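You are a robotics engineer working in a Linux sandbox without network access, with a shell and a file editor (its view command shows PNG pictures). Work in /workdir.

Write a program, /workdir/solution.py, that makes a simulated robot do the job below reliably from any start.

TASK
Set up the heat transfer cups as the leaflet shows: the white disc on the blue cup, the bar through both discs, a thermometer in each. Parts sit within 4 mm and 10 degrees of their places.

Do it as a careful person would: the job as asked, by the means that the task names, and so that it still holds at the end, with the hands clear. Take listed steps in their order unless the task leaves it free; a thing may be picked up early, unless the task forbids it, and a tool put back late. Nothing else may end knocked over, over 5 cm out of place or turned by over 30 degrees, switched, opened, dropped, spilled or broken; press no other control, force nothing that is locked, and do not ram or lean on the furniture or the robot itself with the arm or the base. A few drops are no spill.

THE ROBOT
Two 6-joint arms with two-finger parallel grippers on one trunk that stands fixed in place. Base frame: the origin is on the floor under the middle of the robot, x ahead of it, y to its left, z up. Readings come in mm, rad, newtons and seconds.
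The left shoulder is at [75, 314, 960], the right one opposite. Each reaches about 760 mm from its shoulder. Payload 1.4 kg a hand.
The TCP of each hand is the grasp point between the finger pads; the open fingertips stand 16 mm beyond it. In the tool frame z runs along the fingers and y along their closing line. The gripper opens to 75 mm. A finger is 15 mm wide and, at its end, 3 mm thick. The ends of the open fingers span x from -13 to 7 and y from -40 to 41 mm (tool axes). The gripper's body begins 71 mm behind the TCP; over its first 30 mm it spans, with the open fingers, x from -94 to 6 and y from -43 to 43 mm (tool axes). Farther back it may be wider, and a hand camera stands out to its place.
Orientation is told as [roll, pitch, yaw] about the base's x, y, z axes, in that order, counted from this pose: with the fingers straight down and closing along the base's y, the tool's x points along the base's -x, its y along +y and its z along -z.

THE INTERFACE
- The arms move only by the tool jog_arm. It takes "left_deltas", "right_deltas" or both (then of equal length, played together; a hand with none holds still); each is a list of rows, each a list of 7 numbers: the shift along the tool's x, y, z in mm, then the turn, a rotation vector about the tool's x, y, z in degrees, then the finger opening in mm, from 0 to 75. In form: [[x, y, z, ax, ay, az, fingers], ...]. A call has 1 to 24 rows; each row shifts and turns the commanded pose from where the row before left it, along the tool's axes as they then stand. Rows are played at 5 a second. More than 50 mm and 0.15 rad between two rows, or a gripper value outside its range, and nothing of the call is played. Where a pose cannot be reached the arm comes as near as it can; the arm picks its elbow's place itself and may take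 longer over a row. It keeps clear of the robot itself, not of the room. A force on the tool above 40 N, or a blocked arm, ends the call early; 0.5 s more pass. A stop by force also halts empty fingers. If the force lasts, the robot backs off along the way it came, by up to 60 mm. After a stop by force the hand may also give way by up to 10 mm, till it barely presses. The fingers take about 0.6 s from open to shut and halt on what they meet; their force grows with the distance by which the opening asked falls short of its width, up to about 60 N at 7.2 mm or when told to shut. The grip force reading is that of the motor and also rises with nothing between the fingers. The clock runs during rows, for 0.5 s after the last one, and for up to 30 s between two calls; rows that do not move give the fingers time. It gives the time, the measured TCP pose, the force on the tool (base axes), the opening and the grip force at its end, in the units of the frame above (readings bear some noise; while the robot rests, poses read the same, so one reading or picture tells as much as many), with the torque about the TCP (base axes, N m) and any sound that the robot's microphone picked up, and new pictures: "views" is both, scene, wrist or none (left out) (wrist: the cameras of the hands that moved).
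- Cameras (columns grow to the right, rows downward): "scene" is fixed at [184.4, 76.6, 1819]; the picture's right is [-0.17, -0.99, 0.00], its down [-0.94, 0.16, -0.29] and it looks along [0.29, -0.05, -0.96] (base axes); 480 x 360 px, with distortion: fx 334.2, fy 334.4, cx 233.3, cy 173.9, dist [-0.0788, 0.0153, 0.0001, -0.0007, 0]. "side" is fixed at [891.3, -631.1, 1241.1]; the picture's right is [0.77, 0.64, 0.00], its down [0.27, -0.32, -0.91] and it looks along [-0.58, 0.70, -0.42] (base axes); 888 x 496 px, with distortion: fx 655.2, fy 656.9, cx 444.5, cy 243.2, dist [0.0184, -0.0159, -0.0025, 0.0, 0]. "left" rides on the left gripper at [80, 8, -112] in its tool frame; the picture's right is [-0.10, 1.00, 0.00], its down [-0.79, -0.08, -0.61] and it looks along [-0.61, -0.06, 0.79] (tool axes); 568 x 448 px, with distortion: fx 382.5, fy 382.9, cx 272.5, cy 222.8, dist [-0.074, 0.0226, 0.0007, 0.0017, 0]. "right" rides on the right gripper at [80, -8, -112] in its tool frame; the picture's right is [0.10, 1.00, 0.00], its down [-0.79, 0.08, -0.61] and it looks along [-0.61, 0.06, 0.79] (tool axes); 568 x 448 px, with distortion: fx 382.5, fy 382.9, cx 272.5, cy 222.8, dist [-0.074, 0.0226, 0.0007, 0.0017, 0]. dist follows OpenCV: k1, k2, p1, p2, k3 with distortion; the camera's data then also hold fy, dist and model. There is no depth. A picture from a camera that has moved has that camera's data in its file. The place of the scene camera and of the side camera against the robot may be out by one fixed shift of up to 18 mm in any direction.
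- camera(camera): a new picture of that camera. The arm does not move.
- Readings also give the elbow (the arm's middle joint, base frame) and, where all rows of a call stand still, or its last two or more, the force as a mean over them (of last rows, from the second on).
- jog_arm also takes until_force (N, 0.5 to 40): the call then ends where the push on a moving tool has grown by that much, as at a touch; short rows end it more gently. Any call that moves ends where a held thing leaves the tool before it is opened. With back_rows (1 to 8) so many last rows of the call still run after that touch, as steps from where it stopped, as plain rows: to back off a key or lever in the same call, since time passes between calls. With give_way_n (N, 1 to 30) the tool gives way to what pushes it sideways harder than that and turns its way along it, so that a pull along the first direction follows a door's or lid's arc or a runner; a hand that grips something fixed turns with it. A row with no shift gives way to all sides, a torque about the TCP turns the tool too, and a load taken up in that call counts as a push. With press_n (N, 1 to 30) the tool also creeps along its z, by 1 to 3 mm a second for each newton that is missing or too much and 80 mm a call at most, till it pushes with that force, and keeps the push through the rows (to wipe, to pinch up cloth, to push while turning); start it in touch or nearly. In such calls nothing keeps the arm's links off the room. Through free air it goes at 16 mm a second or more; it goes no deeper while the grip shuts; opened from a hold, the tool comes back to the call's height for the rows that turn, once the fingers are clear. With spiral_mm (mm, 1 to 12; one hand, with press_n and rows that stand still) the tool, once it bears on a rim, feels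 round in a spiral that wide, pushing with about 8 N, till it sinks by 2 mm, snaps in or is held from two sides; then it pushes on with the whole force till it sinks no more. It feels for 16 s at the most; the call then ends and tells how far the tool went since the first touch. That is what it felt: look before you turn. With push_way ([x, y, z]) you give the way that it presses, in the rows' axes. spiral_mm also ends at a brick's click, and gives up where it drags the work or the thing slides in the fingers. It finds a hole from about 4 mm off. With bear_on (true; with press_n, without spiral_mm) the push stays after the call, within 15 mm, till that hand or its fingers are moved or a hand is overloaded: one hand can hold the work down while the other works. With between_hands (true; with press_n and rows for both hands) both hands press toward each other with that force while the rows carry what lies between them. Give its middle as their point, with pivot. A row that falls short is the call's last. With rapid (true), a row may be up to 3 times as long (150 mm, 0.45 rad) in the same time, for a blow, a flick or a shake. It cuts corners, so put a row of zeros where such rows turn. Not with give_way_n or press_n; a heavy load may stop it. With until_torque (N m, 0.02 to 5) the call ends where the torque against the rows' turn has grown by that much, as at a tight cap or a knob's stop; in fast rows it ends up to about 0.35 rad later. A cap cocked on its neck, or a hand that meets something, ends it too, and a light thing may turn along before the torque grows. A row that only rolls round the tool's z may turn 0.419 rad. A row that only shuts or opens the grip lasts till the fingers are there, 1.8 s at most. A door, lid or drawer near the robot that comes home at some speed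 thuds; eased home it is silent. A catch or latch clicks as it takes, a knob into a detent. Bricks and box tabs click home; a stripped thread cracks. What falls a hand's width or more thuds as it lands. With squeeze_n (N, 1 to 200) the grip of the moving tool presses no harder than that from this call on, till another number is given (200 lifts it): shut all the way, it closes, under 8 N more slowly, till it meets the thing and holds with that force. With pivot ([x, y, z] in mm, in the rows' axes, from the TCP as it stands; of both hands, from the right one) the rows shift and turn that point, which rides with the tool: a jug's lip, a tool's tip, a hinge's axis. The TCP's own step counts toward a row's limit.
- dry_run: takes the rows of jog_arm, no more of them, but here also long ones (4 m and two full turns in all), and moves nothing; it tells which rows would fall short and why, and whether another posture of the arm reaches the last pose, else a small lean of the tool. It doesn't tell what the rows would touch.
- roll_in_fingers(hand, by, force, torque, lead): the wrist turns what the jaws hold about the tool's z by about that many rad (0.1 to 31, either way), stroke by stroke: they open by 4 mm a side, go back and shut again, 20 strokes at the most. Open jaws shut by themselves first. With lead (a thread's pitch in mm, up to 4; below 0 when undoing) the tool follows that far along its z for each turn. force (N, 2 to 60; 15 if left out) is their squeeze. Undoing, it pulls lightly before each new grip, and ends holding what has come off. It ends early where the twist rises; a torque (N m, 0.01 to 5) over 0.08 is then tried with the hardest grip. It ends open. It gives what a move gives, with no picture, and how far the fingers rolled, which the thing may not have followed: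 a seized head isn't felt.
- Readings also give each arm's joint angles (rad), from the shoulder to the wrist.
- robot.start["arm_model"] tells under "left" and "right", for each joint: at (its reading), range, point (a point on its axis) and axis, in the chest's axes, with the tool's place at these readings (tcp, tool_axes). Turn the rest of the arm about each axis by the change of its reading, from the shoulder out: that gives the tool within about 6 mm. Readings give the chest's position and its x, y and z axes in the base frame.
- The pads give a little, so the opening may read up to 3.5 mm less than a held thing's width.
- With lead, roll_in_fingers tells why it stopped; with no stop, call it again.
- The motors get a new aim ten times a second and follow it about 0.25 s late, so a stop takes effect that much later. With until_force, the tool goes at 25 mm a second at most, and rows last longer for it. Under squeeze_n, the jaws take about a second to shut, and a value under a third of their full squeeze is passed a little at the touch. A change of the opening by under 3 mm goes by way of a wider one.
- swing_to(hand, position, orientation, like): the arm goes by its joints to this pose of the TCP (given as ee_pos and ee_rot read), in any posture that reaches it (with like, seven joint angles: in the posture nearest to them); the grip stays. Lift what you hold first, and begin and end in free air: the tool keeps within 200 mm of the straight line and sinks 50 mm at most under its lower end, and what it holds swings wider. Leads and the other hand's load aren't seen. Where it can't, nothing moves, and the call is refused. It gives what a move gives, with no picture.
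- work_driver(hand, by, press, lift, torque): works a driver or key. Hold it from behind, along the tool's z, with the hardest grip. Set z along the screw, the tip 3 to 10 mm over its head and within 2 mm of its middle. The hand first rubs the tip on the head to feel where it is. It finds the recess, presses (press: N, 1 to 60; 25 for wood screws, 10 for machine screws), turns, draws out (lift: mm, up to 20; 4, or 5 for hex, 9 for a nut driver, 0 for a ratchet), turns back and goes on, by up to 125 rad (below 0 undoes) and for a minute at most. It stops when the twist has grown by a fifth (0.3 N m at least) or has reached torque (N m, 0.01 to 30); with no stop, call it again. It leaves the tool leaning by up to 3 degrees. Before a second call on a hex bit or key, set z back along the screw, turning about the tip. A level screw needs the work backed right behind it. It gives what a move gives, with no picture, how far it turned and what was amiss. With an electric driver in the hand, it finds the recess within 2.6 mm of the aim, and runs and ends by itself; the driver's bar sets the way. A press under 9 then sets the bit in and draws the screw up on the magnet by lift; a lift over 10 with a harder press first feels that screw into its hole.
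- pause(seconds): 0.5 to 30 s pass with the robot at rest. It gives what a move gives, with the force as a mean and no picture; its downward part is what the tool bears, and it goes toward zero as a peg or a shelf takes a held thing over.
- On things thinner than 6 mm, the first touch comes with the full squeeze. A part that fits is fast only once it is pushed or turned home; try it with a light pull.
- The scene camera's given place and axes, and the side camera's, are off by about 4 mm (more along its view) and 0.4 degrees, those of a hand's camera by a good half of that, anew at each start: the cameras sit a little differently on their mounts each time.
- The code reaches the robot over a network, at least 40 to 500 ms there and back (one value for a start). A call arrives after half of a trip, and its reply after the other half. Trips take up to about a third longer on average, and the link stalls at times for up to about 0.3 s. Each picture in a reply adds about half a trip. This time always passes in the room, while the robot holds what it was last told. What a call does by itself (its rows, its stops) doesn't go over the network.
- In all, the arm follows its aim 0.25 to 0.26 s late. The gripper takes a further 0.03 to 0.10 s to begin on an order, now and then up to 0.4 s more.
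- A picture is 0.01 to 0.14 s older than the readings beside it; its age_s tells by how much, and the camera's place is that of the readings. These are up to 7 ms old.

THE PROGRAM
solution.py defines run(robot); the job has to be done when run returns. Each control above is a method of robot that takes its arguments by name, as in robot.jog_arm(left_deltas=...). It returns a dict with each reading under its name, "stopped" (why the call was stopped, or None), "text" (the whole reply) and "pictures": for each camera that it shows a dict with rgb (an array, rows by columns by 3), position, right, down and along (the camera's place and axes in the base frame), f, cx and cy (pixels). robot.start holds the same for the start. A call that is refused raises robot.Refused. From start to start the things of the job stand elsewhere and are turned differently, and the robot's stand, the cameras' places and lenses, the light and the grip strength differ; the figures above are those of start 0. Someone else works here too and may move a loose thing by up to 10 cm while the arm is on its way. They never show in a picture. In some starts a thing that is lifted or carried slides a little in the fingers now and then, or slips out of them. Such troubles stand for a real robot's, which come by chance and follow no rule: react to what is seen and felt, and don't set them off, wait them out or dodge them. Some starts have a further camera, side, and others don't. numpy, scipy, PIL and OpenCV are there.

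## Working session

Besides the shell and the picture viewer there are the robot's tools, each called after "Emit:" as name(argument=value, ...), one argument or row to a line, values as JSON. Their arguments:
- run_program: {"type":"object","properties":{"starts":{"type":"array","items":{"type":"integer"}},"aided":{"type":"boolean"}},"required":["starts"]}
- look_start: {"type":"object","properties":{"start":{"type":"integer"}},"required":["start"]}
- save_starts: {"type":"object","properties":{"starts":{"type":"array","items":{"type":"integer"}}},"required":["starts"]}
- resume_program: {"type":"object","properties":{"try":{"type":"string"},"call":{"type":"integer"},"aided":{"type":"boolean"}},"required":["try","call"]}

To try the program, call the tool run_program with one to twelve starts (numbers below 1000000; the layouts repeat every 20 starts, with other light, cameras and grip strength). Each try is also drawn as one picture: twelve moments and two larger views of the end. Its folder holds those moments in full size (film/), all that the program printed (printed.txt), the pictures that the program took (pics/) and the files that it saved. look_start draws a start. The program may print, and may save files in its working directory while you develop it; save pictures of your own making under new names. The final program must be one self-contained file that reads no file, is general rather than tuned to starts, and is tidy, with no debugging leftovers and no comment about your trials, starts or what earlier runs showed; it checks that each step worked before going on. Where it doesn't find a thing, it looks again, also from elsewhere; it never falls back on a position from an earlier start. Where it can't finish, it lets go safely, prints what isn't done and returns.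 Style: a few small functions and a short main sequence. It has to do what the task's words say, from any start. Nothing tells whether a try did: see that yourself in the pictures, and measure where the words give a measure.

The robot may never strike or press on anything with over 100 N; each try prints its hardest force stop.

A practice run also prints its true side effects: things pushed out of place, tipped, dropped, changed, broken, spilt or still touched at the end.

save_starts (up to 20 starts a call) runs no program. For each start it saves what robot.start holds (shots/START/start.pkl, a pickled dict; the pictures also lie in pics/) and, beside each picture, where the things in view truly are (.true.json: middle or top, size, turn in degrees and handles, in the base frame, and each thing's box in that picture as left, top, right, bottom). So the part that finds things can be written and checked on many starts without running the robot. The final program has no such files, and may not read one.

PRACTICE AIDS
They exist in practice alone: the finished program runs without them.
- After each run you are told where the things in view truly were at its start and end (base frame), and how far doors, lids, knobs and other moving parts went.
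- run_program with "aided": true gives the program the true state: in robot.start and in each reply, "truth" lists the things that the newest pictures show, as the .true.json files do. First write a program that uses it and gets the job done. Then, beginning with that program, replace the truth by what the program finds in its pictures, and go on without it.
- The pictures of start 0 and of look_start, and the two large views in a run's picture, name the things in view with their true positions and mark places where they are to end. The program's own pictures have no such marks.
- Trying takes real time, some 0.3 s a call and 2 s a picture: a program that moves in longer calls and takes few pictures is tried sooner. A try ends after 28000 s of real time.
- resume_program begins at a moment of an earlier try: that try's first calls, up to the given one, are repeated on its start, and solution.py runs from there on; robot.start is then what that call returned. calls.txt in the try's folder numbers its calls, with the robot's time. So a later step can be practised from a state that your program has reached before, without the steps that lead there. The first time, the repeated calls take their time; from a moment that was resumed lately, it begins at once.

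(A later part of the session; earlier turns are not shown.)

```bash
cd /workdir && ls && cat build.sh res.sh sm.sh && wc -l src/*.py && cat devrun.py
```

```text
__pycache__
armv.py
bak
build.sh
calib.py
core.py
dat.py
dbg.py
devrun.py
ed.py
ex.py
final.py
kin.py
model.py
mont.py
off.py
pics
plan1.py
plan2.py
plan3.py
res.sh
rl.py
runs
shots
sm.sh
solution.py
src
start0
t1.py
t10.py
t11.py
t12.py
t2.py
t3.out
t3.py
t4.py
t5.py
t6.py
t7.py
t8.py
t9.py
tr.py
v
#!/bin/sh
cd /workdir; cat src/[a-y]_*.py > core.py; printf '\n\ndef dev(*a): pass\n' >> core.py
cat src/[a-y]_*.py | grep -v '^ *dev(' > final.py
#!/bin/sh
# res.sh RUN STEP [UNTIL]
cat > /workdir/solution.py <<F
import sys
sys.path.insert(0,'/workdir')
import devrun
def run(robot): devrun.run(robot,${1:+resume='/workdir/runs/$1/step$2.pkl',}until=${3:-99})
F
[ -n "$1" ] && grep "STEP $2" /workdir/runs/$1/log.txt; date
#!/bin/sh
# summary of troubles in runs
for d in /workdir/runs/$1*; do echo "## $(basename $d)"; grep -E 'TROUBLE|TEXT|missing|RELAY|Error' $d/log.txt | sed 's/ c[0-9]* / /' | cut -c1-${2:-200} | uniq -c | head -${3:-14}; done
  154 src/a_geom.py
  125 src/b_shapes.py
   37 src/c_parts.py
  135 src/d_vision.py
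  249 src/e_world.py
  126 src/f_survey.py
   95 src/g_room.py
  115 src/h_arm.py
  203 src/i_look.py
   99 src/j_plan.py
  258 src/k_hands.py
   27 src/m_main.py
 1623 total
"""development wrapper: logging, overlays, checkpoints"""
import sys,os,pickle,time,traceback
os.environ['OMP_NUM_THREADS']=os.environ['OPENBLAS_NUM_THREADS']='1'
import core
from core import *
from dbg import draw,KIND
cv2.setNumThreads(1)
np.set_printoptions(precision=1,suppress=True,linewidth=170)
LOG=open('log.txt','w',buffering=1)
def say(*a): print(*a,file=LOG)
S=dict(calls=0,n=0,ms=[],t=0,truth=None,trims=[])
class Spy:
    def __init__(s,r): s.r=r; s.start=r.start; s.Refused=r.Refused
    def __getattr__(s,k):
        f=getattr(s.r,k)
        def g(**kw):
            S['calls']+=1; r=f(**kw); S['t']=r.get('time',S['t'])
            if r.get('truth'): S['truth']=r['truth']
            ex=[l for l in r['text'].split('\n') if l and not l.startswith(('left','right','chest','time','truth'))]
            if (ex and k!='camera' and not r['pictures']) or r.get('stopped') or 'sound' in r['text']: say('  TEXT',S['calls'],r.get('stopped'),ex)
            return r
        return g
class P(pickle.Pickler):
    def persistent_id(s,o): return 'robot' if isinstance(o,Spy) else None
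def save(name,obj):
    with open(name,'wb') as f: P(f).dump(obj)
def load(name,robot=None):
    class U(pickle.Unpickler):
        def persistent_load(s,p): return robot
    return U(open(name,'rb')).load()
def rel(part,seat):
    D=inv(seat.pose())@part.pose(); return f'xyz {(part.pose()-seat.pose())[:3,3]} rot {rotvec(D)/DEG}'
def short(k): return k[:2]+k[-3:-2] if ' ' in k else k[:3]
def desc(m): return ('' if m.ok else 'NO')+f'[{m.worth():.2f} s{m.surprise:.0f}] '+','.join(f'{short(t.kind)} {s/max(n,1):.2f}/{n:.0f}' for t,s,n in zip(m.things,m.scores,m.counts) if n>11)
def dev(t,*a):
    if t=='trim': S['trims'].append(np.linalg.norm(a[1])); return
    if S['trims'] and t not in('fit','match','miss'): say('   trim',np.array(S['trims'])); S['trims']=[]
    if t=='fit': a[0].debug=a[1:]
    elif t in('match','miss'): a[0].ok=t=='match'; S['ms'].append(a[0])
    elif t=='picture':
        b,pic=a; S['n']+=1; ms=[m for m in S['ms'] if m.counts.sum()>11]; S['ms']=[]
        cv2.imwrite(f'o{S["n"]:03d}.jpg',draw(pic,ms,2)[::-1,::-1] if pic.camera.parent else draw(pic,ms,2,True),[1,88])
        say(f'pic {S["n"]} c{S["calls"]} t{S["t"]:.0f}',getattr(pic.camera.parent,'side','scene'),' | '.join(map(desc,ms)))
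    elif t=='slot': say(f'pic  slot {a[0].kind} {a[1]/DEG:.0f} {a[2]:.2f}/{a[3]:.2f}')
    elif t=='label': say('pic  label',a[0],len(a[1]),np.median(a[1],0) if len(a[1]) else '')
    elif t=='plan':
        part,arm,g,c,direct=a; say(f'PLAN {part.kind} {part.point()} yaw {yaw_of(part.pose())/DEG:.0f} {arm.side} pitch {np.degrees(np.arccos(-g[2,2])):.0f} cost {c:.1f}', 'direct' if direct else 'RELAY')
    elif t=='grip':
        arm,part=a; say(f'  grip c{S["calls"]} opening {arm.opening} force',arm.reply[arm.side+'_gripper_force'],'point',apply(inv(arm.pose())@part.pose(),HOLDS[part.kind][0]*Z[None])[0])
    elif t=='hover':
        b,arm,part,seat=a; say(f'  hover c{S["calls"]}',rel(part,seat),f'sd {doubt_of(b,part,seat):.2f} point',apply(part.local,HOLDS[part.kind][0]*Z[None])[0])
    elif t=='lower':
        arm,part,seat,h=a; say(f'    lower {h:.1f}',rel(part,seat),'F',np.array(arm.reply[arm.side+'_contact_force']))
    elif t=='placed':
        say('PLACED',a[1].kind,rel(a[1],a[2]),'at',a[1].point())
        if S['truth']: say('   truth',[(x['centre'],x['foot_top_z'],x['yaw'],x.get('tilt')) for x in S['truth'] if KIND.get(x['name'])==a[1].kind])
    elif t=='trial': pass
    elif t=='before': save(f'b{S["n"]+1:03d}.pkl',(a[0],a[1].camera,a[2]))
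    elif t=='trouble': say('TROUBLE',f'c{S["calls"]}',*a,'@',[f'{f.name}:{f.lineno}' for f in traceback.extract_tb(a[0].__traceback__)][1:])
    else: say(' ',t,*a)
core.dev=dev
def run(robot,resume=None,until=99):
    spy=Spy(robot); t0=time.time(); bench=None
    try:
        if resume: bench,steps,first,S['calls']=load(resume,spy)
        else:
            bench=Bench(spy); survey(bench); bench.places=[t.point() for t in bench.things[1:-3]]; read_label(bench); steps=steps_of(bench); first=0
            say('FOUND',*[f'{short(t.kind)} {t.point()[:2]} {yaw_of(t.pose())/DEG:.0f};' for t in bench.things])
        for i in range(first,min(until,len(steps))):
            save(f'step{i}.pkl',(bench,steps,i,S['calls'])); say(f'=== STEP {i} after call {S["calls"]} t {S["t"]:.0f} real {time.time()-t0:.0f}')
            fit_part(bench,*steps[i])
        for arm in bench.arms: arm.park()
        print('done')
    except Exception as e:
        say(traceback.format_exc()); print('FAILED',repr(e)); save('fail.pkl',bench)
    print(f'real {time.time()-t0:.0f} cpu {time.process_time():.0f}')
```

```bash
cd /workdir && cat src/a_geom.py src/b_shapes.py src/c_parts.py
```

```text
"""Sets up the heat transfer cups as the leaflet shows, guided by the hand cameras."""
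import cv2
import numpy as np
from scipy.linalg import block_diag
from scipy.spatial import ConvexHull
from scipy.spatial.transform import Rotation

X, Y, Z = np.eye(3)
DEG = np.pi / 180
TABLE = 740.0
SIDES = ("left", "right")


class Trouble(Exception):
    """A step did not work out."""


# ---------------------------------------------------------------- poses

def rot(vector):
    return Rotation.from_rotvec(vector).as_matrix()


def rotvec(matrix):
    return Rotation.from_matrix(matrix[..., :3, :3]).as_rotvec()


def pose(turn=np.eye(3), place=(0, 0, 0)):
    """4x4 pose(s) from rotation matrices and positions; both broadcast."""
    place = np.asarray(place, float)
    out = np.zeros(np.broadcast_shapes(turn.shape[:-2], place.shape[:-1]) + (4, 4))
    out[..., :3, :3], out[..., :3, 3], out[..., 3, 3] = turn, place, 1
    return out


def about(axis, angle):
    angle = np.asarray(angle, float)
    return rot(angle.reshape(-1, 1) * axis).reshape(angle.shape + (3, 3))


def upright(x, y, z, yaw=0.0):
    return pose(about(Z, yaw), np.stack(np.broadcast_arrays(x, y, z), -1))


def shifted(frame, shift):
    return pose(place=shift) @ frame


def inv(frame):
    return np.linalg.inv(frame)


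def apply(frame, points):
    return points @ np.swapaxes(frame[..., :3, :3], -1, -2) + frame[..., None, :3, 3]


def unit(vector):
    return vector / np.maximum(np.linalg.norm(vector, axis=-1, keepdims=True), 1e-9)


def wrap(angle):
    return (angle + np.pi) % (2 * np.pi) - np.pi


def yaw_of(frame):
    return np.arctan2(frame[1, 0], frame[0, 0])


def tilt_of(frame):
    return np.arccos(np.clip(frame[2, 2], -1, 1))


def twisted(frame, twist):
    return frame @ pose(rot(twist[3:]), twist[:3])


def adjoint(frame):
    """Carries a twist (shift, turn) given in the frame into the frame's parent."""
    turn, lever = frame[:3, :3], np.cross(frame[:3, 3], frame[:3, :3].T).T
    return np.block([[turn, lever], [np.zeros((3, 3)), turn]])


def between(start, end, count):
    """Evenly spaced poses after start, up to end."""
    shares = np.arange(1, count + 1)[:, None] / count
    return pose(start[:3, :3] @ rot(shares * rotvec(inv(start) @ end)), start[:3, 3] + shares * (end - start)[:3, 3])


def spread(shift, turn):
    """Standard deviations of a twist from mm and degrees, each one number or three."""
    return np.r_[np.ones(3) * shift, np.ones(3) * turn * DEG]


# ---------------------------------------------------------------- the arms

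BASES = {"left": np.array([60.0, 300, 960]), "right": np.array([60.0, -300, 960])}
LIMITS = np.array([[-2.5, 2.5], [-1.536, 2.059], [0.28, 3.054], [-1.536, 1.536],
                   [-1.536, 1.536], [-2.059, 2.059]])
SHOULDER, UPPER, FORE, WRIST, PALM = 20.0, 264.0, np.array([245.0, 0, 60]), 74.0, np.array([44.0, 0, 166.3])
FINGERS_DOWN = np.diag([-1.0, 1, -1])


def links(side, q):
    """Poses of the six joints' links and of the tool."""
    q = np.moveaxis(np.asarray(q), -1, 0)
    steps = [pose(about(Z, q[0]), BASES[side]), pose(about(Y, q[1]), SHOULDER * X),
             pose(about(Y, q[2] - np.pi / 2), UPPER * Z), pose(about(Y, q[3]), FORE),
             pose(about(Z, q[4]), WRIST * X), pose(about(Y, np.pi / 2) @ about(Z, q[5])), pose(place=PALM)]
    for i in range(1, 7):
        steps[i] = steps[i - 1] @ steps[i]
    return steps


def forward(side, q):
    return links(side, q)[-1]


def joint_twists(side, q):
    """The base-frame twist that each joint causes, as columns."""
    return np.array([adjoint(link)[:, axis] for link, axis in zip(links(side, q), (5, 4, 4, 4, 5, 5))]).T


def inverse(side, tool):
    """Joint angles for tool pose(s); NaN where the arm is too short."""
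    x, y, z = (tool[..., :3, i] for i in range(3))
    wrist = tool[..., :3, 3] - PALM[0] * x - PALM[2] * z - BASES[side]
    heading = np.arctan2(wrist[..., 1], wrist[..., 0])
    c, s = np.cos(heading), np.sin(heading)
    dip = wrap(np.arctan2(-z[..., 2], z[..., 0] * c + z[..., 1] * s) - np.pi / 2) + np.pi / 2
    out = np.hypot(wrist[..., 0], wrist[..., 1]) - SHOULDER - WRIST * np.cos(dip)
    up, fore = wrist[..., 2] + WRIST * np.sin(dip), np.linalg.norm(FORE)
    cosine = (out ** 2 + up ** 2 - UPPER ** 2 - fore ** 2) / (2 * UPPER * fore)
    bend = np.where(cosine < 1, np.arccos(np.clip(cosine, -1, 1)), np.nan)
    shoulder = np.arctan2(out, up) - np.arctan2(fore * np.sin(bend), UPPER + fore * np.cos(bend))
    elbow = bend + np.arctan2(FORE[2], FORE[0])
    under = -np.stack([np.sin(dip) * c, np.sin(dip) * s, np.cos(dip)], -1)
    swing = np.arcsin(np.clip(z[..., 1] * c - z[..., 0] * s, -1, 1))
    roll = np.arctan2(-(under * y).sum(-1), (under * x).sum(-1))
    return np.stack([heading, shoulder, elbow, dip + np.pi / 2 - shoulder - elbow, swing, roll], -1)


def read_joints(reply, side):
    turn = Rotation.from_euler("xyz", reply[side + "_ee_rot"]).as_matrix()
    return inverse(side, pose(turn @ FINGERS_DOWN, reply[side + "_ee_pos"]))


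def slack(q):
    """How far the joints are from their nearest limit (negative when out of reach)."""
    return np.nan_to_num(np.minimum(q - LIMITS[:, 0], LIMITS[:, 1] - q), nan=-1.0).min(-1)


def hand_turn(yaw, pitch, roll=0.0):
    """The tool's axes: from fingers down, leaning forward by pitch and sideways by roll."""
    return about(Z, yaw) @ about(X, roll) @ about(Y, -np.asarray(pitch)) @ FINGERS_DOWN


# ---------------------------------------------------------------- shapes

# How an edge looks from outside to inside: weights of brightness and of red minus blue.
ANY, LIGHT, DARK, WOOD, BLUE = (0, 0), (1, 0), (-1, 0), (0, 1), (0, -1)
FACETS = 18


def convex(corners):
    """Face planes (n, d) of a convex solid, repeated to a common number."""
    planes = np.unique(ConvexHull(corners).equations.round(5), axis=0)
    return np.resize(planes, (FACETS, 4))


def edge_rows(points, along, inward, look):
    return np.hstack([np.broadcast_to(a, (len(points), n))
                      for a, n in ((points, 3), (along, 3), (inward, 3), (look, 2))])


def moved_edges(frame, edges):
    return np.hstack([apply(frame, edges[:, :3]), edges[:, 3:6] @ frame[:3, :3].T, edges[:, 6:9] @ frame[:3, :3].T, edges[:, 9:]])


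def line(start, end, step):
    count = max(2, int(np.linalg.norm(end - start) / step))
    return start + np.outer((np.arange(count) + 0.5) / count, end - start)


def circle(axis, radius, step):
    """Unit vectors all round an axis."""
    angle = np.linspace(0, 2 * np.pi, max(12, int(2 * np.pi * radius / step)), endpoint=False)
    first = unit(np.cross(axis, Y))
    return np.outer(np.cos(angle), first) + np.outer(np.sin(angle), np.cross(axis, first))


def corner_edges(points, cap, wall, eye, looks):
    """Edges where a cap and a wall meet; looks: of the cap's outline, the wall's and the crease."""
    sight = eye - points
    cap, wall = np.broadcast_to(cap, points.shape), np.broadcast_to(wall, points.shape)
    sees_cap, sees_wall = (sight * cap).sum(1) > 0, (sight * wall).sum(1) > 0
    cases = (sees_cap & ~sees_wall, -wall), (sees_wall & ~sees_cap, -cap), (sees_cap & sees_wall, -wall)
    return [edge_rows(points, np.cross(cap, wall), inward, look)[seen]
            for (seen, inward), look in zip(cases, looks) if look is not None]


class Tube:
    """A solid cylinder from start to end; caps: the looks of its two rims, which are rounded by bevel."""

    def __init__(self, start, end, radius, look=None, caps=((), ()), bevel=0.0):
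        self.start, self.end, self.radius = np.array(start, float), np.array(end, float), radius
        self.axis, self.look, self.caps, self.bevel = unit(self.end - self.start), look, caps, bevel
        rim = (radius - bevel) * circle(self.axis, 16.5, 2 * np.pi)
        self.corners = np.vstack([self.start + rim, self.end + rim])

    def edges(self, eye, step):
        radial, rows = circle(self.axis, self.radius, step), []
        for centre, cap, looks in zip((self.start, self.end), (-self.axis, self.axis), self.caps):
            rows += corner_edges(centre + self.radius * radial - self.bevel * (radial + cap), cap, radial, eye, looks)
        away = eye - self.start - self.axis * ((eye - self.start) @ self.axis)
        graze = np.arccos(min(1.0, self.radius / np.linalg.norm(away)))
        for sign in (1, -1) if self.look is not None else ():
            out = rot(sign * graze * self.axis) @ unit(away)
            rows.append(edge_rows(line(self.start, self.end, step) + self.radius * out, self.axis, -out, self.look))
        return rows


class Box:
    """A solid box between two corners; caps: its ends that have edges; crease: the look of the top against the walls."""

    def __init__(self, low, high, look=None, crease=None, caps=(Z, -Z)):
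        self.centre, self.half = np.add(low, high) / 2, np.subtract(high, low) / 2
        self.look, self.crease, self.caps = look, crease, caps
        self.corners = self.centre + self.half * (2 * np.indices((2, 2, 2)).reshape(3, -1)[::-1].T - 1)

    def edges(self, eye, step):
        rows = []
        for cap, wall in [(c, w) for c in self.caps for w in (X, -X, Y, -Y)] + [(c, w) for c in (X, -X) for w in (Y, -Y)]:
            middle, half = self.centre + self.half * (cap + wall), self.half * np.cross(cap, wall)
            looks = self.look, self.look, self.crease if cap[2] > 0 else None
            rows += corner_edges(line(middle - half, middle + half, step), cap, wall, eye, looks)
        return rows


class Mouth:
    """A round (size: radius) or oblong (size: half sides) opening in a top face, with a chamfer."""
    corners = None

    def __init__(self, centre, size, chamfer, look=DARK):
        self.centre, self.size, self.chamfer, self.look = np.array(centre, float), size, chamfer, look

    def edges(self, eye, step):
        if eye[2] < self.centre[2] + 0.25 * np.linalg.norm(eye - self.centre):
            return []
        if np.isscalar(self.size):
            outs = circle(Z, self.size, step / 2 if self.size < 10 else step)
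            points = self.centre + self.size * outs
        else:
            half = np.r_[self.size, 0]
            sides = [(line(-half * along, half * along, step / 2) + half * out, out) for out, along in ((X, Y), (-X, Y), (Y, X), (-Y, X))]
            points, outs = self.centre + np.vstack([p for p, _ in sides]), np.vstack([0 * p + out for p, out in sides])
        seeming = np.minimum(((eye - points) * outs).sum(1, keepdims=True) / (eye - points)[:, 2:], 1)
        return [edge_rows(points + self.chamfer * seeming * outs, np.cross(Z, outs), -outs, self.look)]


class Placed:
    """A shape under an affine map."""

    def __init__(self, shape, matrix):
        self.shape, self.matrix, self.corners = shape, matrix, apply(matrix, shape.corners)

    def edges(self, eye, step):
        return [moved_edges(self.matrix, rows) for rows in self.shape.edges(apply(inv(self.matrix), eye[None])[0], step)]


class Sheet:
    """A leaning sheet with these four corners; the room beneath it counts as solid."""

    def __init__(self, outline, look):
        self.outline, self.look = np.array(outline, float), look
        self.corners = np.vstack([self.outline, self.outline * (1, 1, 0)])

    def edges(self, eye, step):
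        return [edge_rows(line(start, end, step), unit(end - start), unit(self.outline.mean(0) - (start + end) / 2), self.look)
                for start, end in zip(self.outline, np.roll(self.outline, 1, axis=0))]


# ---------------------------------------------------------------- the kit, each thing from the middle of its foot

WELLS = np.array([(-55, 0, 24), (55, 0, 24)])
SLOT, HOLE = np.array([9, 0, 19]), np.array([-10, 0, 19])
LEG, BLOCK_HOLE, RACK_FLOOR, CUP_FLOOR = 46, 32, 8, 82.6


def disc_shape(look, crease):
    return [Tube(7.85 * Z, 19 * Z, 28.9, look, ((None, look), (look, None, crease)), 0.15),
            Tube(1.3 * Z, 7.85 * Z, 19.7, None, ((None, ANY), ())), Mouth(SLOT, (3.2, 8.75), 0.7), Mouth(HOLE, 3.8, 0.7)]


def bar_shape():
    bend = Box((18.5, -8, -3.5), (23.5, 8, 3.5), ANY, caps=())
    side = [Box((LEG - 2.5, -8, 0), (LEG + 2.5, 8, 97.7), ANY, caps=(-Z,))]
    side += [Placed(bend, pose(about(Y, -angle * DEG), (LEG - 21, 0, 97.7))) for angle in (10, 30, 50)]
    wrapping = Tube(-30 * X, 30 * X, 13.3, ANY, ((ANY, ANY), (ANY, ANY)), 0.8)
    return ([Placed(piece, upright(0, 0, 0, yaw)) for piece in side for yaw in (0, np.pi)]
            + [Placed(wrapping, pose(np.diag([1, 1, 0.74]), 118.7 * Z))])


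SHAPES = {
    "holder": [Box((-110, -48.15, 2.7), (110, 48.15, 24), WOOD, LIGHT)] + [Mouth(well, 30.75, 2) for well in WELLS],
    "sleeve": [Tube(0 * Z, 60 * Z, 30.05, ANY, ((None, ANY), (ANY, None, LIGHT))), Mouth(60 * Z, 25.6, 0)],
    "white cup": [Tube(0 * Z, 75 * Z, 24.6, LIGHT, ((None, LIGHT), (ANY, None, ANY)), 0.15), Mouth(75 * Z, 21.1, 0.8)],
    "blue cup": [Tube(0 * Z, 75 * Z, 24.6, BLUE, ((None, BLUE), (BLUE,)), 0.15), Mouth(75 * Z, 22.2, 0, WOOD)],
    "white disc": disc_shape(LIGHT, LIGHT),
    "black disc": disc_shape(DARK, None),
    "bar": bar_shape(),
    "thermometer": [Tube(10 * Z, 199 * Z, 3.65, ANY, ((), (ANY, ANY))), Tube(0 * Z, 10 * Z, 2.5, WOOD, ((WOOD, WOOD), ())),
                    Tube(151 * Z, 161 * Z, 7.3, DARK, ((DARK, DARK), (DARK, DARK)))],
    "stand": [Box((-62, -28, 0), (62, 28, 29.6), WOOD, LIGHT)],
    "block": [Box((-28, -55, 0), (28, 55, 44.7), WOOD, LIGHT)],
    "leaflet": [Sheet([(-210, -96, 2), (210, -96, 2), (210, 94, 265), (-210, 94, 265)], LIGHT)],
}
```

```bash
cd /workdir && cat src/d_vision.py src/e_world.py
```

```text
def solids_of(parts):
    return np.array([convex(part.corners) for part in parts if part.corners is not None])


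def moved_solids(frame, solids):
    return solids @ inv(frame)


FINGER = np.array([(x, y, z) for x, thick, z in ((9, 4, 17), (-13, 4, 17), (11, 27, -56), (11, 27, -71), (-94, 12, -56), (-94, 12, -71))
                   for y in (-1, thick)], float)
FINGER_SOLIDS = [convex(FINGER * (1, sign, 1)) for sign in (1, -1)]
PALM_SOLIDS = solids_of([Box((-96, -52, -101), (10, 52, -62)), Tube((-44, 0, -200), (-44, 0, -100), 34)])


def hand_solids(opening):
    fingers = [moved_solids(pose(place=sign * opening / 2 * Y), solid) for sign, solid in zip((1, -1), FINGER_SOLIDS)]
    return np.concatenate([fingers, PALM_SOLIDS])


def hidden(points, eyes, solids):
    """Which points lie in or behind one of the solids, seen from the eye or eyes."""
    points, eyes = np.broadcast_arrays(points, eyes)
    ends, starts = (np.c_[a.reshape(-1, 3), np.ones(a.size // 3)].T for a in (points, eyes))
    out = np.zeros(ends.shape[1], bool)
    for solid in solids + (0, 0, 0, 0.6):
        near, far = solid @ starts, solid @ ends
        maybe = ~((near > 0) & (far > 0)).any(0)
        if maybe.any():
            near, slope = near[:, maybe], (far - near)[:, maybe] + 1e-9
            out[maybe] |= np.where(slope < 0, -near / slope, 0).max(0) < np.where(slope > 0, -near / slope, 1).min(0).clip(max=1)
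    return out.reshape(points.shape[:-1])


# ---------------------------------------------------------------- pictures

PAD = 200


def camera_pose(data):
    axes = np.array([data["right"], data["down"], data["along"]]).T
    return pose(Rotation.from_matrix(axes).as_matrix(), data["position"])


class Picture:
    """One camera picture with its lens and its brightness and colour gradients."""

    def __init__(self, data, camera):
        self.rgb, self.camera = np.asarray(data["rgb"], np.float32), camera
        self.size = np.array(self.rgb.shape[1::-1])
        self.focal = np.array([data["f"], data.get("fy", data["f"])])
        self.centre = np.array([data["cx"], data["cy"]])
        self.dist = np.array(data.get("dist", np.zeros(5)))
        smooth = cv2.GaussianBlur(self.rgb, (0, 0), 0.9)
        tone = smooth / np.median(smooth, axis=(0, 1)) * np.median(smooth)
        layers = smooth.mean(2), 0.6 * (tone[..., 0] - tone[..., 2])
        self.slopes = np.dstack([cv2.Sobel(a, cv2.CV_32F, 1 - k, k) / 8 for a in layers for k in (0, 1)])
        self.noise = 0.6 + 1.5 * np.median(np.linalg.norm(self.slopes, axis=2))
        self.covered = np.zeros(self.size[::-1], bool)
        self.maps = {}

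    def project(self, points):
        """Pixels of points given in the camera's frame."""
        x, y = np.moveaxis(np.clip(points[..., :2] / np.maximum(points[..., 2:], 1), -1.3, 1.3), -1, 0)
        k1, k2, p1, p2, k3 = self.dist
        r2 = x * x + y * y
        gain = 1 + r2 * (k1 + r2 * (k2 + r2 * k3)) + 2 * p1 * y + 2 * p2 * x
        return np.stack([x * gain + p2 * r2, y * gain + p1 * r2], -1) * self.focal + self.centre

    def inside(self, pixels, border=3):
        return ((pixels > border) & (pixels < self.size - 1 - border)).all(-1)

    def outline(self, edges):
        """Pixels and inward normals of edges given in the camera's frame."""
        pixels = self.project(edges[:, :3])
        along, inward = (self.project(edges[:, :3] + 0.1 * edges[:, k:k + 3]) - pixels for k in (3, 6))
        normals = unit(along[:, ::-1] * (1, -1))
        return pixels, normals * np.sign((normals * inward).sum(1, keepdims=True) + 1e-12)

    def cover(self, solids):
        """Notes the pixels that are filled by these solids."""
        rows, columns = np.mgrid[2:self.size[1]:4, 2:self.size[0]:4]
        rays = (np.c_[columns.ravel(), rows.ravel()] - self.centre) / self.focal
        rays *= 1 - self.dist[0] * (rays ** 2).sum(1, keepdims=True)
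        view = self.camera.pose()
        mask = hidden(apply(view, 2000 * np.c_[rays, np.ones(len(rays))]), view[:3, 3], solids).reshape(rows.shape)
        self.covered |= cv2.resize(mask.astype(np.uint8), tuple(self.size), interpolation=cv2.INTER_NEAREST) > 0

    def colours(self, points):
        """The colours at those of these points that are in view."""
        pixels = self.project(apply(inv(self.camera.pose()), points))
        columns, rows = np.round(pixels[self.inside(pixels)]).astype(int).T
        return self.rgb[rows, columns][~self.covered[rows, columns]]

    def response(self, slopes, normals, looks):
        """Edge strength across the normals, and its merit from 0 to 1."""
        across = slopes[..., ::2] * normals[..., :1] + slopes[..., 1::2] * normals[..., 1:]
        power, signed = slopes[..., ::2] ** 2 + slopes[..., 1::2] ** 2, looks.any(-1)
        strength = np.where(signed, (across * looks).sum(-1), np.linalg.norm(across, axis=-1))
        power = np.where(signed, (power * looks ** 2).sum(-1), power.sum(-1))
        return strength, (strength.clip(0) ** 2 / (power + 1e-6)) ** 3 * power / (power + self.noise ** 2)

    def trace(self, pixels, normals, looks, reach):
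        """For each point, the offset along its normal to the likeliest edge, and that edge's merit."""
        steps = np.arange(-reach - 0.5, reach + 0.6, 0.5)
        spots = pixels[:, None] + steps[:, None] * normals[:, None]
        tangents = normals[:, None, ::-1] * (1, -1)
        slopes = sum(cv2.remap(self.slopes, (spots + t * tangents).astype(np.float32), None, cv2.INTER_CUBIC)
                     for t in (-1.5, 0, 1.5)) / 3
        strength, merit = self.response(slopes, normals[:, None], looks[:, None])
        before, here, after = strength[:, :-2], strength[:, 1:-1], strength[:, 2:]
        offsets = steps[1:-1] + (0.25 * (before - after) / np.minimum(before - 2 * here + after, -1e-6)).clip(-0.5, 0.5)
        merit = np.where((here >= before) & (here > after), merit[:, 1:-1], 0)
        liking = merit * np.abs(here) ** 0.3 * np.exp(-(steps[1:-1] / reach) ** 2)
        best = np.arange(len(pixels)), liking.argmax(1)
        return offsets[best], merit[best]

    def merit_map(self, look, sector):
        """Half-size map of nearby edges with this look and direction, with a wide neutral border."""
        if (look, sector) not in self.maps:
            normal = np.array([np.cos(sector * np.pi / 8), np.sin(sector * np.pi / 8)], np.float32)
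            merit = self.response(self.slopes[::2, ::2], normal, np.array(look, np.float32))[1]
            merit = cv2.GaussianBlur(cv2.dilate(merit, np.ones((2, 2))), (0, 0), 0.9)
            merit -= 0.7 * cv2.blur(merit, (15, 15))
            merit[self.covered[::2, ::2]] = 0.15
            self.maps[look, sector] = np.pad(merit, PAD, constant_values=0.15)
        return self.maps[look, sector]

    def shift_scores(self, pixels, normals, looks, reach):
        """The outline's mean merit for every shift of up to twice reach pixels, in steps of two."""
        sectors = np.round(np.arctan2(normals[:, 1], normals[:, 0]) * 8 / np.pi).astype(int) % 16
        cells = np.clip(np.round(pixels / 2 + 0.5), reach - PAD, self.size // 2 + PAD - reach - 1).astype(int) + PAD
        return sum(self.merit_map(tuple(look), sector)[y - reach:y + reach + 1, x - reach:x + reach + 1]
                   for (x, y), sector, look in zip(cells, sectors, looks)) / len(cells)


# ---------------------------------------------------------------- the estimate

class Frame:
    """A pose relative to a parent frame; its six unknown corrections are part of one Kalman state."""

    def __init__(self, world, parent, local, sigma, kind=None):
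        self.parent, self.local, self.kind = parent, local, kind
        self.span = slice(len(world.cov), len(world.cov) + 6)
        world.cov = np.pad(world.cov, (0, 6))
        world.frames.append(self)
        world.loosen(self, sigma)

    def pose(self, state=None):
        local = self.local if state is None else twisted(self.local, state[self.span])
        return local if self.parent is None else self.parent.pose(state) @ local

    def twists(self, state):
        """How the frame's base-frame twist depends on the state."""
        out = np.zeros((6, len(state))) if self.parent is None else self.parent.twists(state)
        out[:, self.span] = adjoint(self.pose(state))
        return out

    def correct(self, state):
        self.local = twisted(self.local, state[self.span])

    def solids(self, state=None):
        return moved_solids(self.pose(state), SOLIDS[self.kind])

    def root(self):
        return self.parent.root() if self.parent is not None and self.parent.kind else self

    def point(self, local=(0, 0, 0)):
        return apply(self.pose(), np.array([local], float))[0]


class Hand(Frame):
    """A hand, whose corrections are offsets of its arm's joint readings."""

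    def __init__(self, world, side, sigma):
        super().__init__(world, None, None, sigma)
        self.side, self.joints, self.offsets, self.opening = side, np.zeros(6), np.zeros(6), 75.0

    def angles(self, state=None):
        return self.joints + self.offsets + (0 if state is None else state[self.span])

    def pose(self, state=None):
        return forward(self.side, self.angles(state))

    def twists(self, state):
        out = np.zeros((6, len(state)))
        out[:, self.span] = joint_twists(self.side, self.angles(state))
        return out

    def correct(self, state):
        self.offsets = self.offsets + state[self.span]

    def solids(self, state=None):
        return arm_solids(self.side, self.angles(state), self.opening)


SOLIDS = {kind: solids_of(parts) for kind, parts in SHAPES.items()}
MIDDLES = {kind: parts[0].corners.mean(0) * Z for kind, parts in SHAPES.items()}
HEIGHTS = {kind: max(part.corners[:, 2].max() for part in parts if part.corners is not None) for kind, parts in SHAPES.items()}
PIXEL_NOISE = 0.8


def split_like(rows, parts):
    return np.split(rows, np.cumsum([len(part) for part in parts])[:-1])


class Match:
    """The edges of some things fitted to a picture; each thing may stray a little from the state, as models are not exact."""

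    def __init__(self, world, picture, things, state=None):
        self.world, self.picture, self.things = world, picture, list(things)
        self.state = np.zeros(len(world.cov)) if state is None else state
        self.strays, self.surprise = np.zeros((len(things), 6)), 0.0
        self.scores, self.counts = np.zeros((2, len(things)))
        self.relate()
        self.leeway = block_diag(*map(self.stray_doubt, self.things, self.relatives))

    def relate(self):
        camera, places = self.picture.camera, [thing.pose(self.state) for thing in self.things]
        view, twists = inv(camera.pose(self.state)), camera.twists(self.state)
        self.relatives = [twisted(view @ place, stray) for place, stray in zip(places, self.strays)]
        self.link = np.vstack([adjoint(inv(place)) @ (thing.twists(self.state) - twists) for thing, place in zip(self.things, places)])

    @staticmethod
    def stray_doubt(thing, relative):
        middle = MIDDLES[thing.kind]
        root = np.c_[adjoint(pose(place=middle)) * spread(0.15, 0.25), np.r_[0.004 * (inv(relative)[:3, 3] - middle), 0, 0, 0]]
        return root @ root.T

    def prior(self):
        return self.link @ self.world.cov @ self.link.T + self.leeway

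    def visible_edges(self, spacing=4.0, past_hand=False):
        """For each thing, the edges that the camera can see, in the thing's frame."""
        hand, edges = self.picture.camera.parent, []
        solids = [self.world.solids([hand, *self.things], self.state) @ self.picture.camera.pose(self.state)]
        if hand is not None and not past_hand:
            solids.append(hand_solids(hand.opening) @ self.picture.camera.local)
        for thing, relative in zip(self.things, self.relatives):
            eye = inv(relative)[:3, 3]
            step = spacing * np.linalg.norm(eye - MIDDLES[thing.kind]) / self.picture.focal[0]
            edges.append(np.vstack([rows for part in SHAPES[thing.kind] for rows in part.edges(eye, step)]))
            solids.append(moved_solids(relative, SOLIDS[thing.kind]))
        points = np.vstack([apply(relative, rows[:, :3]) for relative, rows in zip(self.relatives, edges)])
        shown = (points[:, 2] > 30) & self.picture.inside(self.picture.project(points), -60 if past_hand else 3)
        shown[shown] = ~hidden(points[shown], np.zeros(3), np.concatenate(solids))
        return [rows[keep] for rows, keep in zip(edges, split_like(shown, edges))]

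    def outline(self, edges, twists=None):
        relatives = self.relatives if twists is None else map(twisted, self.relatives, twists.reshape(-1, 6))
        return self.picture.outline(np.vstack([moved_edges(relative, rows) for relative, rows in zip(relatives, edges)]))

    def sensitivity(self, edges, pixels, normals):
        """Pixels moved along the normals for each part of each thing's twist."""
        moves = [self.outline(edges, np.tile(0.1 * axis, len(edges)))[0] - pixels for axis in np.eye(6)[:3]]
        rates = 10 * np.stack([(move * normals).sum(1) for move in moves], 1)
        rates = np.hstack([rates, np.cross(np.vstack(edges)[:, :3], rates)])
        return block_diag(*split_like(rates, edges))

    def solve(self, rates, offsets, weights, scale):
        """One robust Gauss-Newton step against the prior."""
        prior, wanted, misses = self.prior(), offsets + rates @ (self.link @ self.state + self.strays.ravel()), offsets
        for _ in range(4):
            weighted = rates.T * weights / (1 + (misses / scale) ** 2) ** 2
            self.information = weighted @ rates
            pull = np.linalg.solve(np.eye(len(prior)) + self.information @ prior, weighted @ wanted)
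            misses = wanted - rates @ prior @ pull
        self.state, self.strays = self.world.cov @ self.link.T @ pull, (self.leeway @ pull).reshape(-1, 6)
        self.surprise = pull @ prior @ pull
        self.relate()

    def refine(self, reaches=(5, 4, 3, 2, 2)):
        for reach in reaches:
            edges = self.visible_edges()
            self.counts, self.scores = np.array([len(rows) for rows in edges]), np.zeros(len(edges))
            if self.counts.sum() < 12:
                break
            pixels, normals = self.outline(edges)
            offsets, merit = self.picture.trace(pixels, normals, np.vstack(edges)[:, 9:], reach)
            self.scores = np.array([part.sum() for part in split_like(merit / (1 + (offsets / 1.2) ** 4), edges)])
            dev("fit", self, edges, pixels, normals, offsets, merit)
            self.solve(self.sensitivity(edges, pixels, normals), offsets, merit / PIXEL_NOISE ** 2, 0.6 * reach)
        return self

    def guesses(self, rng):
        """The best few fits among poses drawn from the prior and shifted over the picture."""
        edges = self.visible_edges(6.0, past_hand=True)
        count = sum(map(len, edges))
        if count < 8:
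            return []
        edges = [rows[::count // 130 + 1] for rows in edges]
        draws = rng.multivariate_normal(np.zeros(len(self.link)), self.prior(), 40, method="eigh") * np.r_[0, np.full(39, 1.3)][:, None]
        outlines = [self.outline(edges, draw) for draw in draws]
        middles = np.array([pixels.mean(0) for pixels, _ in outlines])
        if np.std([pixels for pixels, _ in outlines], axis=0).max() < 1.8:
            return []
        scatter = np.cov((middles - middles[0]).T) + 9 * np.eye(2)
        reach = int(np.clip(1.5 * np.sqrt(scatter.diagonal().max()), 4, PAD / 2 - 1))
        grid = 2.0 * np.moveaxis(np.mgrid[-reach:reach + 1, -reach:reach + 1][::-1], 0, -1)
        penalty = 0.01 * ((grid @ inv(scatter)) * grid).sum(-1)
        scores = np.array([self.picture.shift_scores(pixels - middle + middles[0], normals, np.vstack(edges)[:, 9:], reach)
                           for (pixels, normals), middle in zip(outlines, middles)]) - penalty
        found = []
        for _ in range(4):
            best, row, column = np.unravel_index(scores.argmax(), scores.shape)
            scores[:, max(row - 2, 0):row + 3, max(column - 2, 0):column + 3] = -1
            target = outlines[best][0] - middles[best] + middles[0] + grid[row, column]
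            guess = Match(self.world, self.picture, self.things)
            for _ in range(2):
                pixels, normals = guess.outline(edges)
                guess.solve(guess.sensitivity(edges, pixels, normals), ((target - pixels) * normals).sum(1), 0.3, 1e4)
            found.append(guess.refine())
        return found

    def worth(self):
        return self.scores.sum() / (self.counts.sum() + 15) - 0.004 * self.surprise / len(self.things) ** 0.5

    def seen(self):
        """The things that fit, if the whole does."""
        fits = zip(self.things, self.scores / (self.counts + 12))
        return [thing for thing, share in fits if share > 0.36] if self.worth() > 0.33 and self.counts.sum() > 25 else []


class World:
    """Where hands, cameras and things are, with one covariance for all of them."""

    def __init__(self):
        self.frames, self.cov = [], np.zeros((0, 0))
        self.rng = np.random.default_rng(0)

    def solids(self, but=(), state=None):
        frames = [frame for frame in self.frames if (frame.kind or isinstance(frame, Hand)) and frame not in but]
        return np.concatenate([STAND_SOLIDS] + [frame.solids(state) for frame in frames])

    def loosen(self, frame, sigma, axes=np.eye(4)):
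        """Adds doubt to a frame's pose; sigma holds in the given axes of that frame."""
        root = adjoint(axes) * sigma
        self.cov[frame.span, frame.span] += root @ root.T

    def settle(self, frame, parent, place, sigma, axes=np.eye(4)):
        """Gives a frame a new parent and pose and forgets what was known of it."""
        frame.parent, frame.local = parent, place if parent is None else inv(parent.pose()) @ place
        self.cov[frame.span], self.cov[:, frame.span] = 0, 0
        self.loosen(frame, sigma, axes)

    def turn(self, frame, angle):
        """Turns a frame about its own z."""
        change = upright(0, 0, 0, angle)
        frame.local = frame.local @ change
        self.cov[frame.span] = adjoint(inv(change)) @ self.cov[frame.span]
        self.cov[:, frame.span] = self.cov[:, frame.span] @ adjoint(inv(change)).T

    def doubt(self, frame, other, point):
        """How unsure it is where a frame lies sideways against another, at a point of the other."""
        state = np.zeros(len(self.cov))
        link = adjoint(pose(place=-other.point(point)))[:2] @ (frame.twists(state) - other.twists(state))
        return np.sqrt(np.linalg.eigvalsh(link @ self.cov @ link.T).max())

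    def family(self, root):
        return [frame for frame in self.frames if frame.kind and frame.root() is root]

    def search(self, picture, things):
        start = Match(self, picture, things)
        return max(start.guesses(self.rng) + [start.refine()], key=Match.worth)

    def accept(self, match):
        cross = self.cov @ match.link.T
        gain = np.linalg.solve(np.eye(len(match.link)) + match.information @ match.prior(), match.information)
        self.cov = self.cov - cross @ gain @ cross.T
        self.cov = (self.cov + self.cov.T) / 2
        for frame in self.frames:
            frame.correct(match.state)
        dev("match", match)

    def see(self, picture, things):
        """Fits things to a picture as one group, then those that are left over singly; gives those that fit."""
        match = self.search(picture, things)
        seen = match.seen()
        if seen:
            self.accept(match if seen == things else Match(self, picture, seen, match.state).refine((2, 2)))
        else:
            dev("miss", match)
        return seen + [thing for thing in things if len(things) > 1 and thing not in seen and self.see(picture, [thing])]
```

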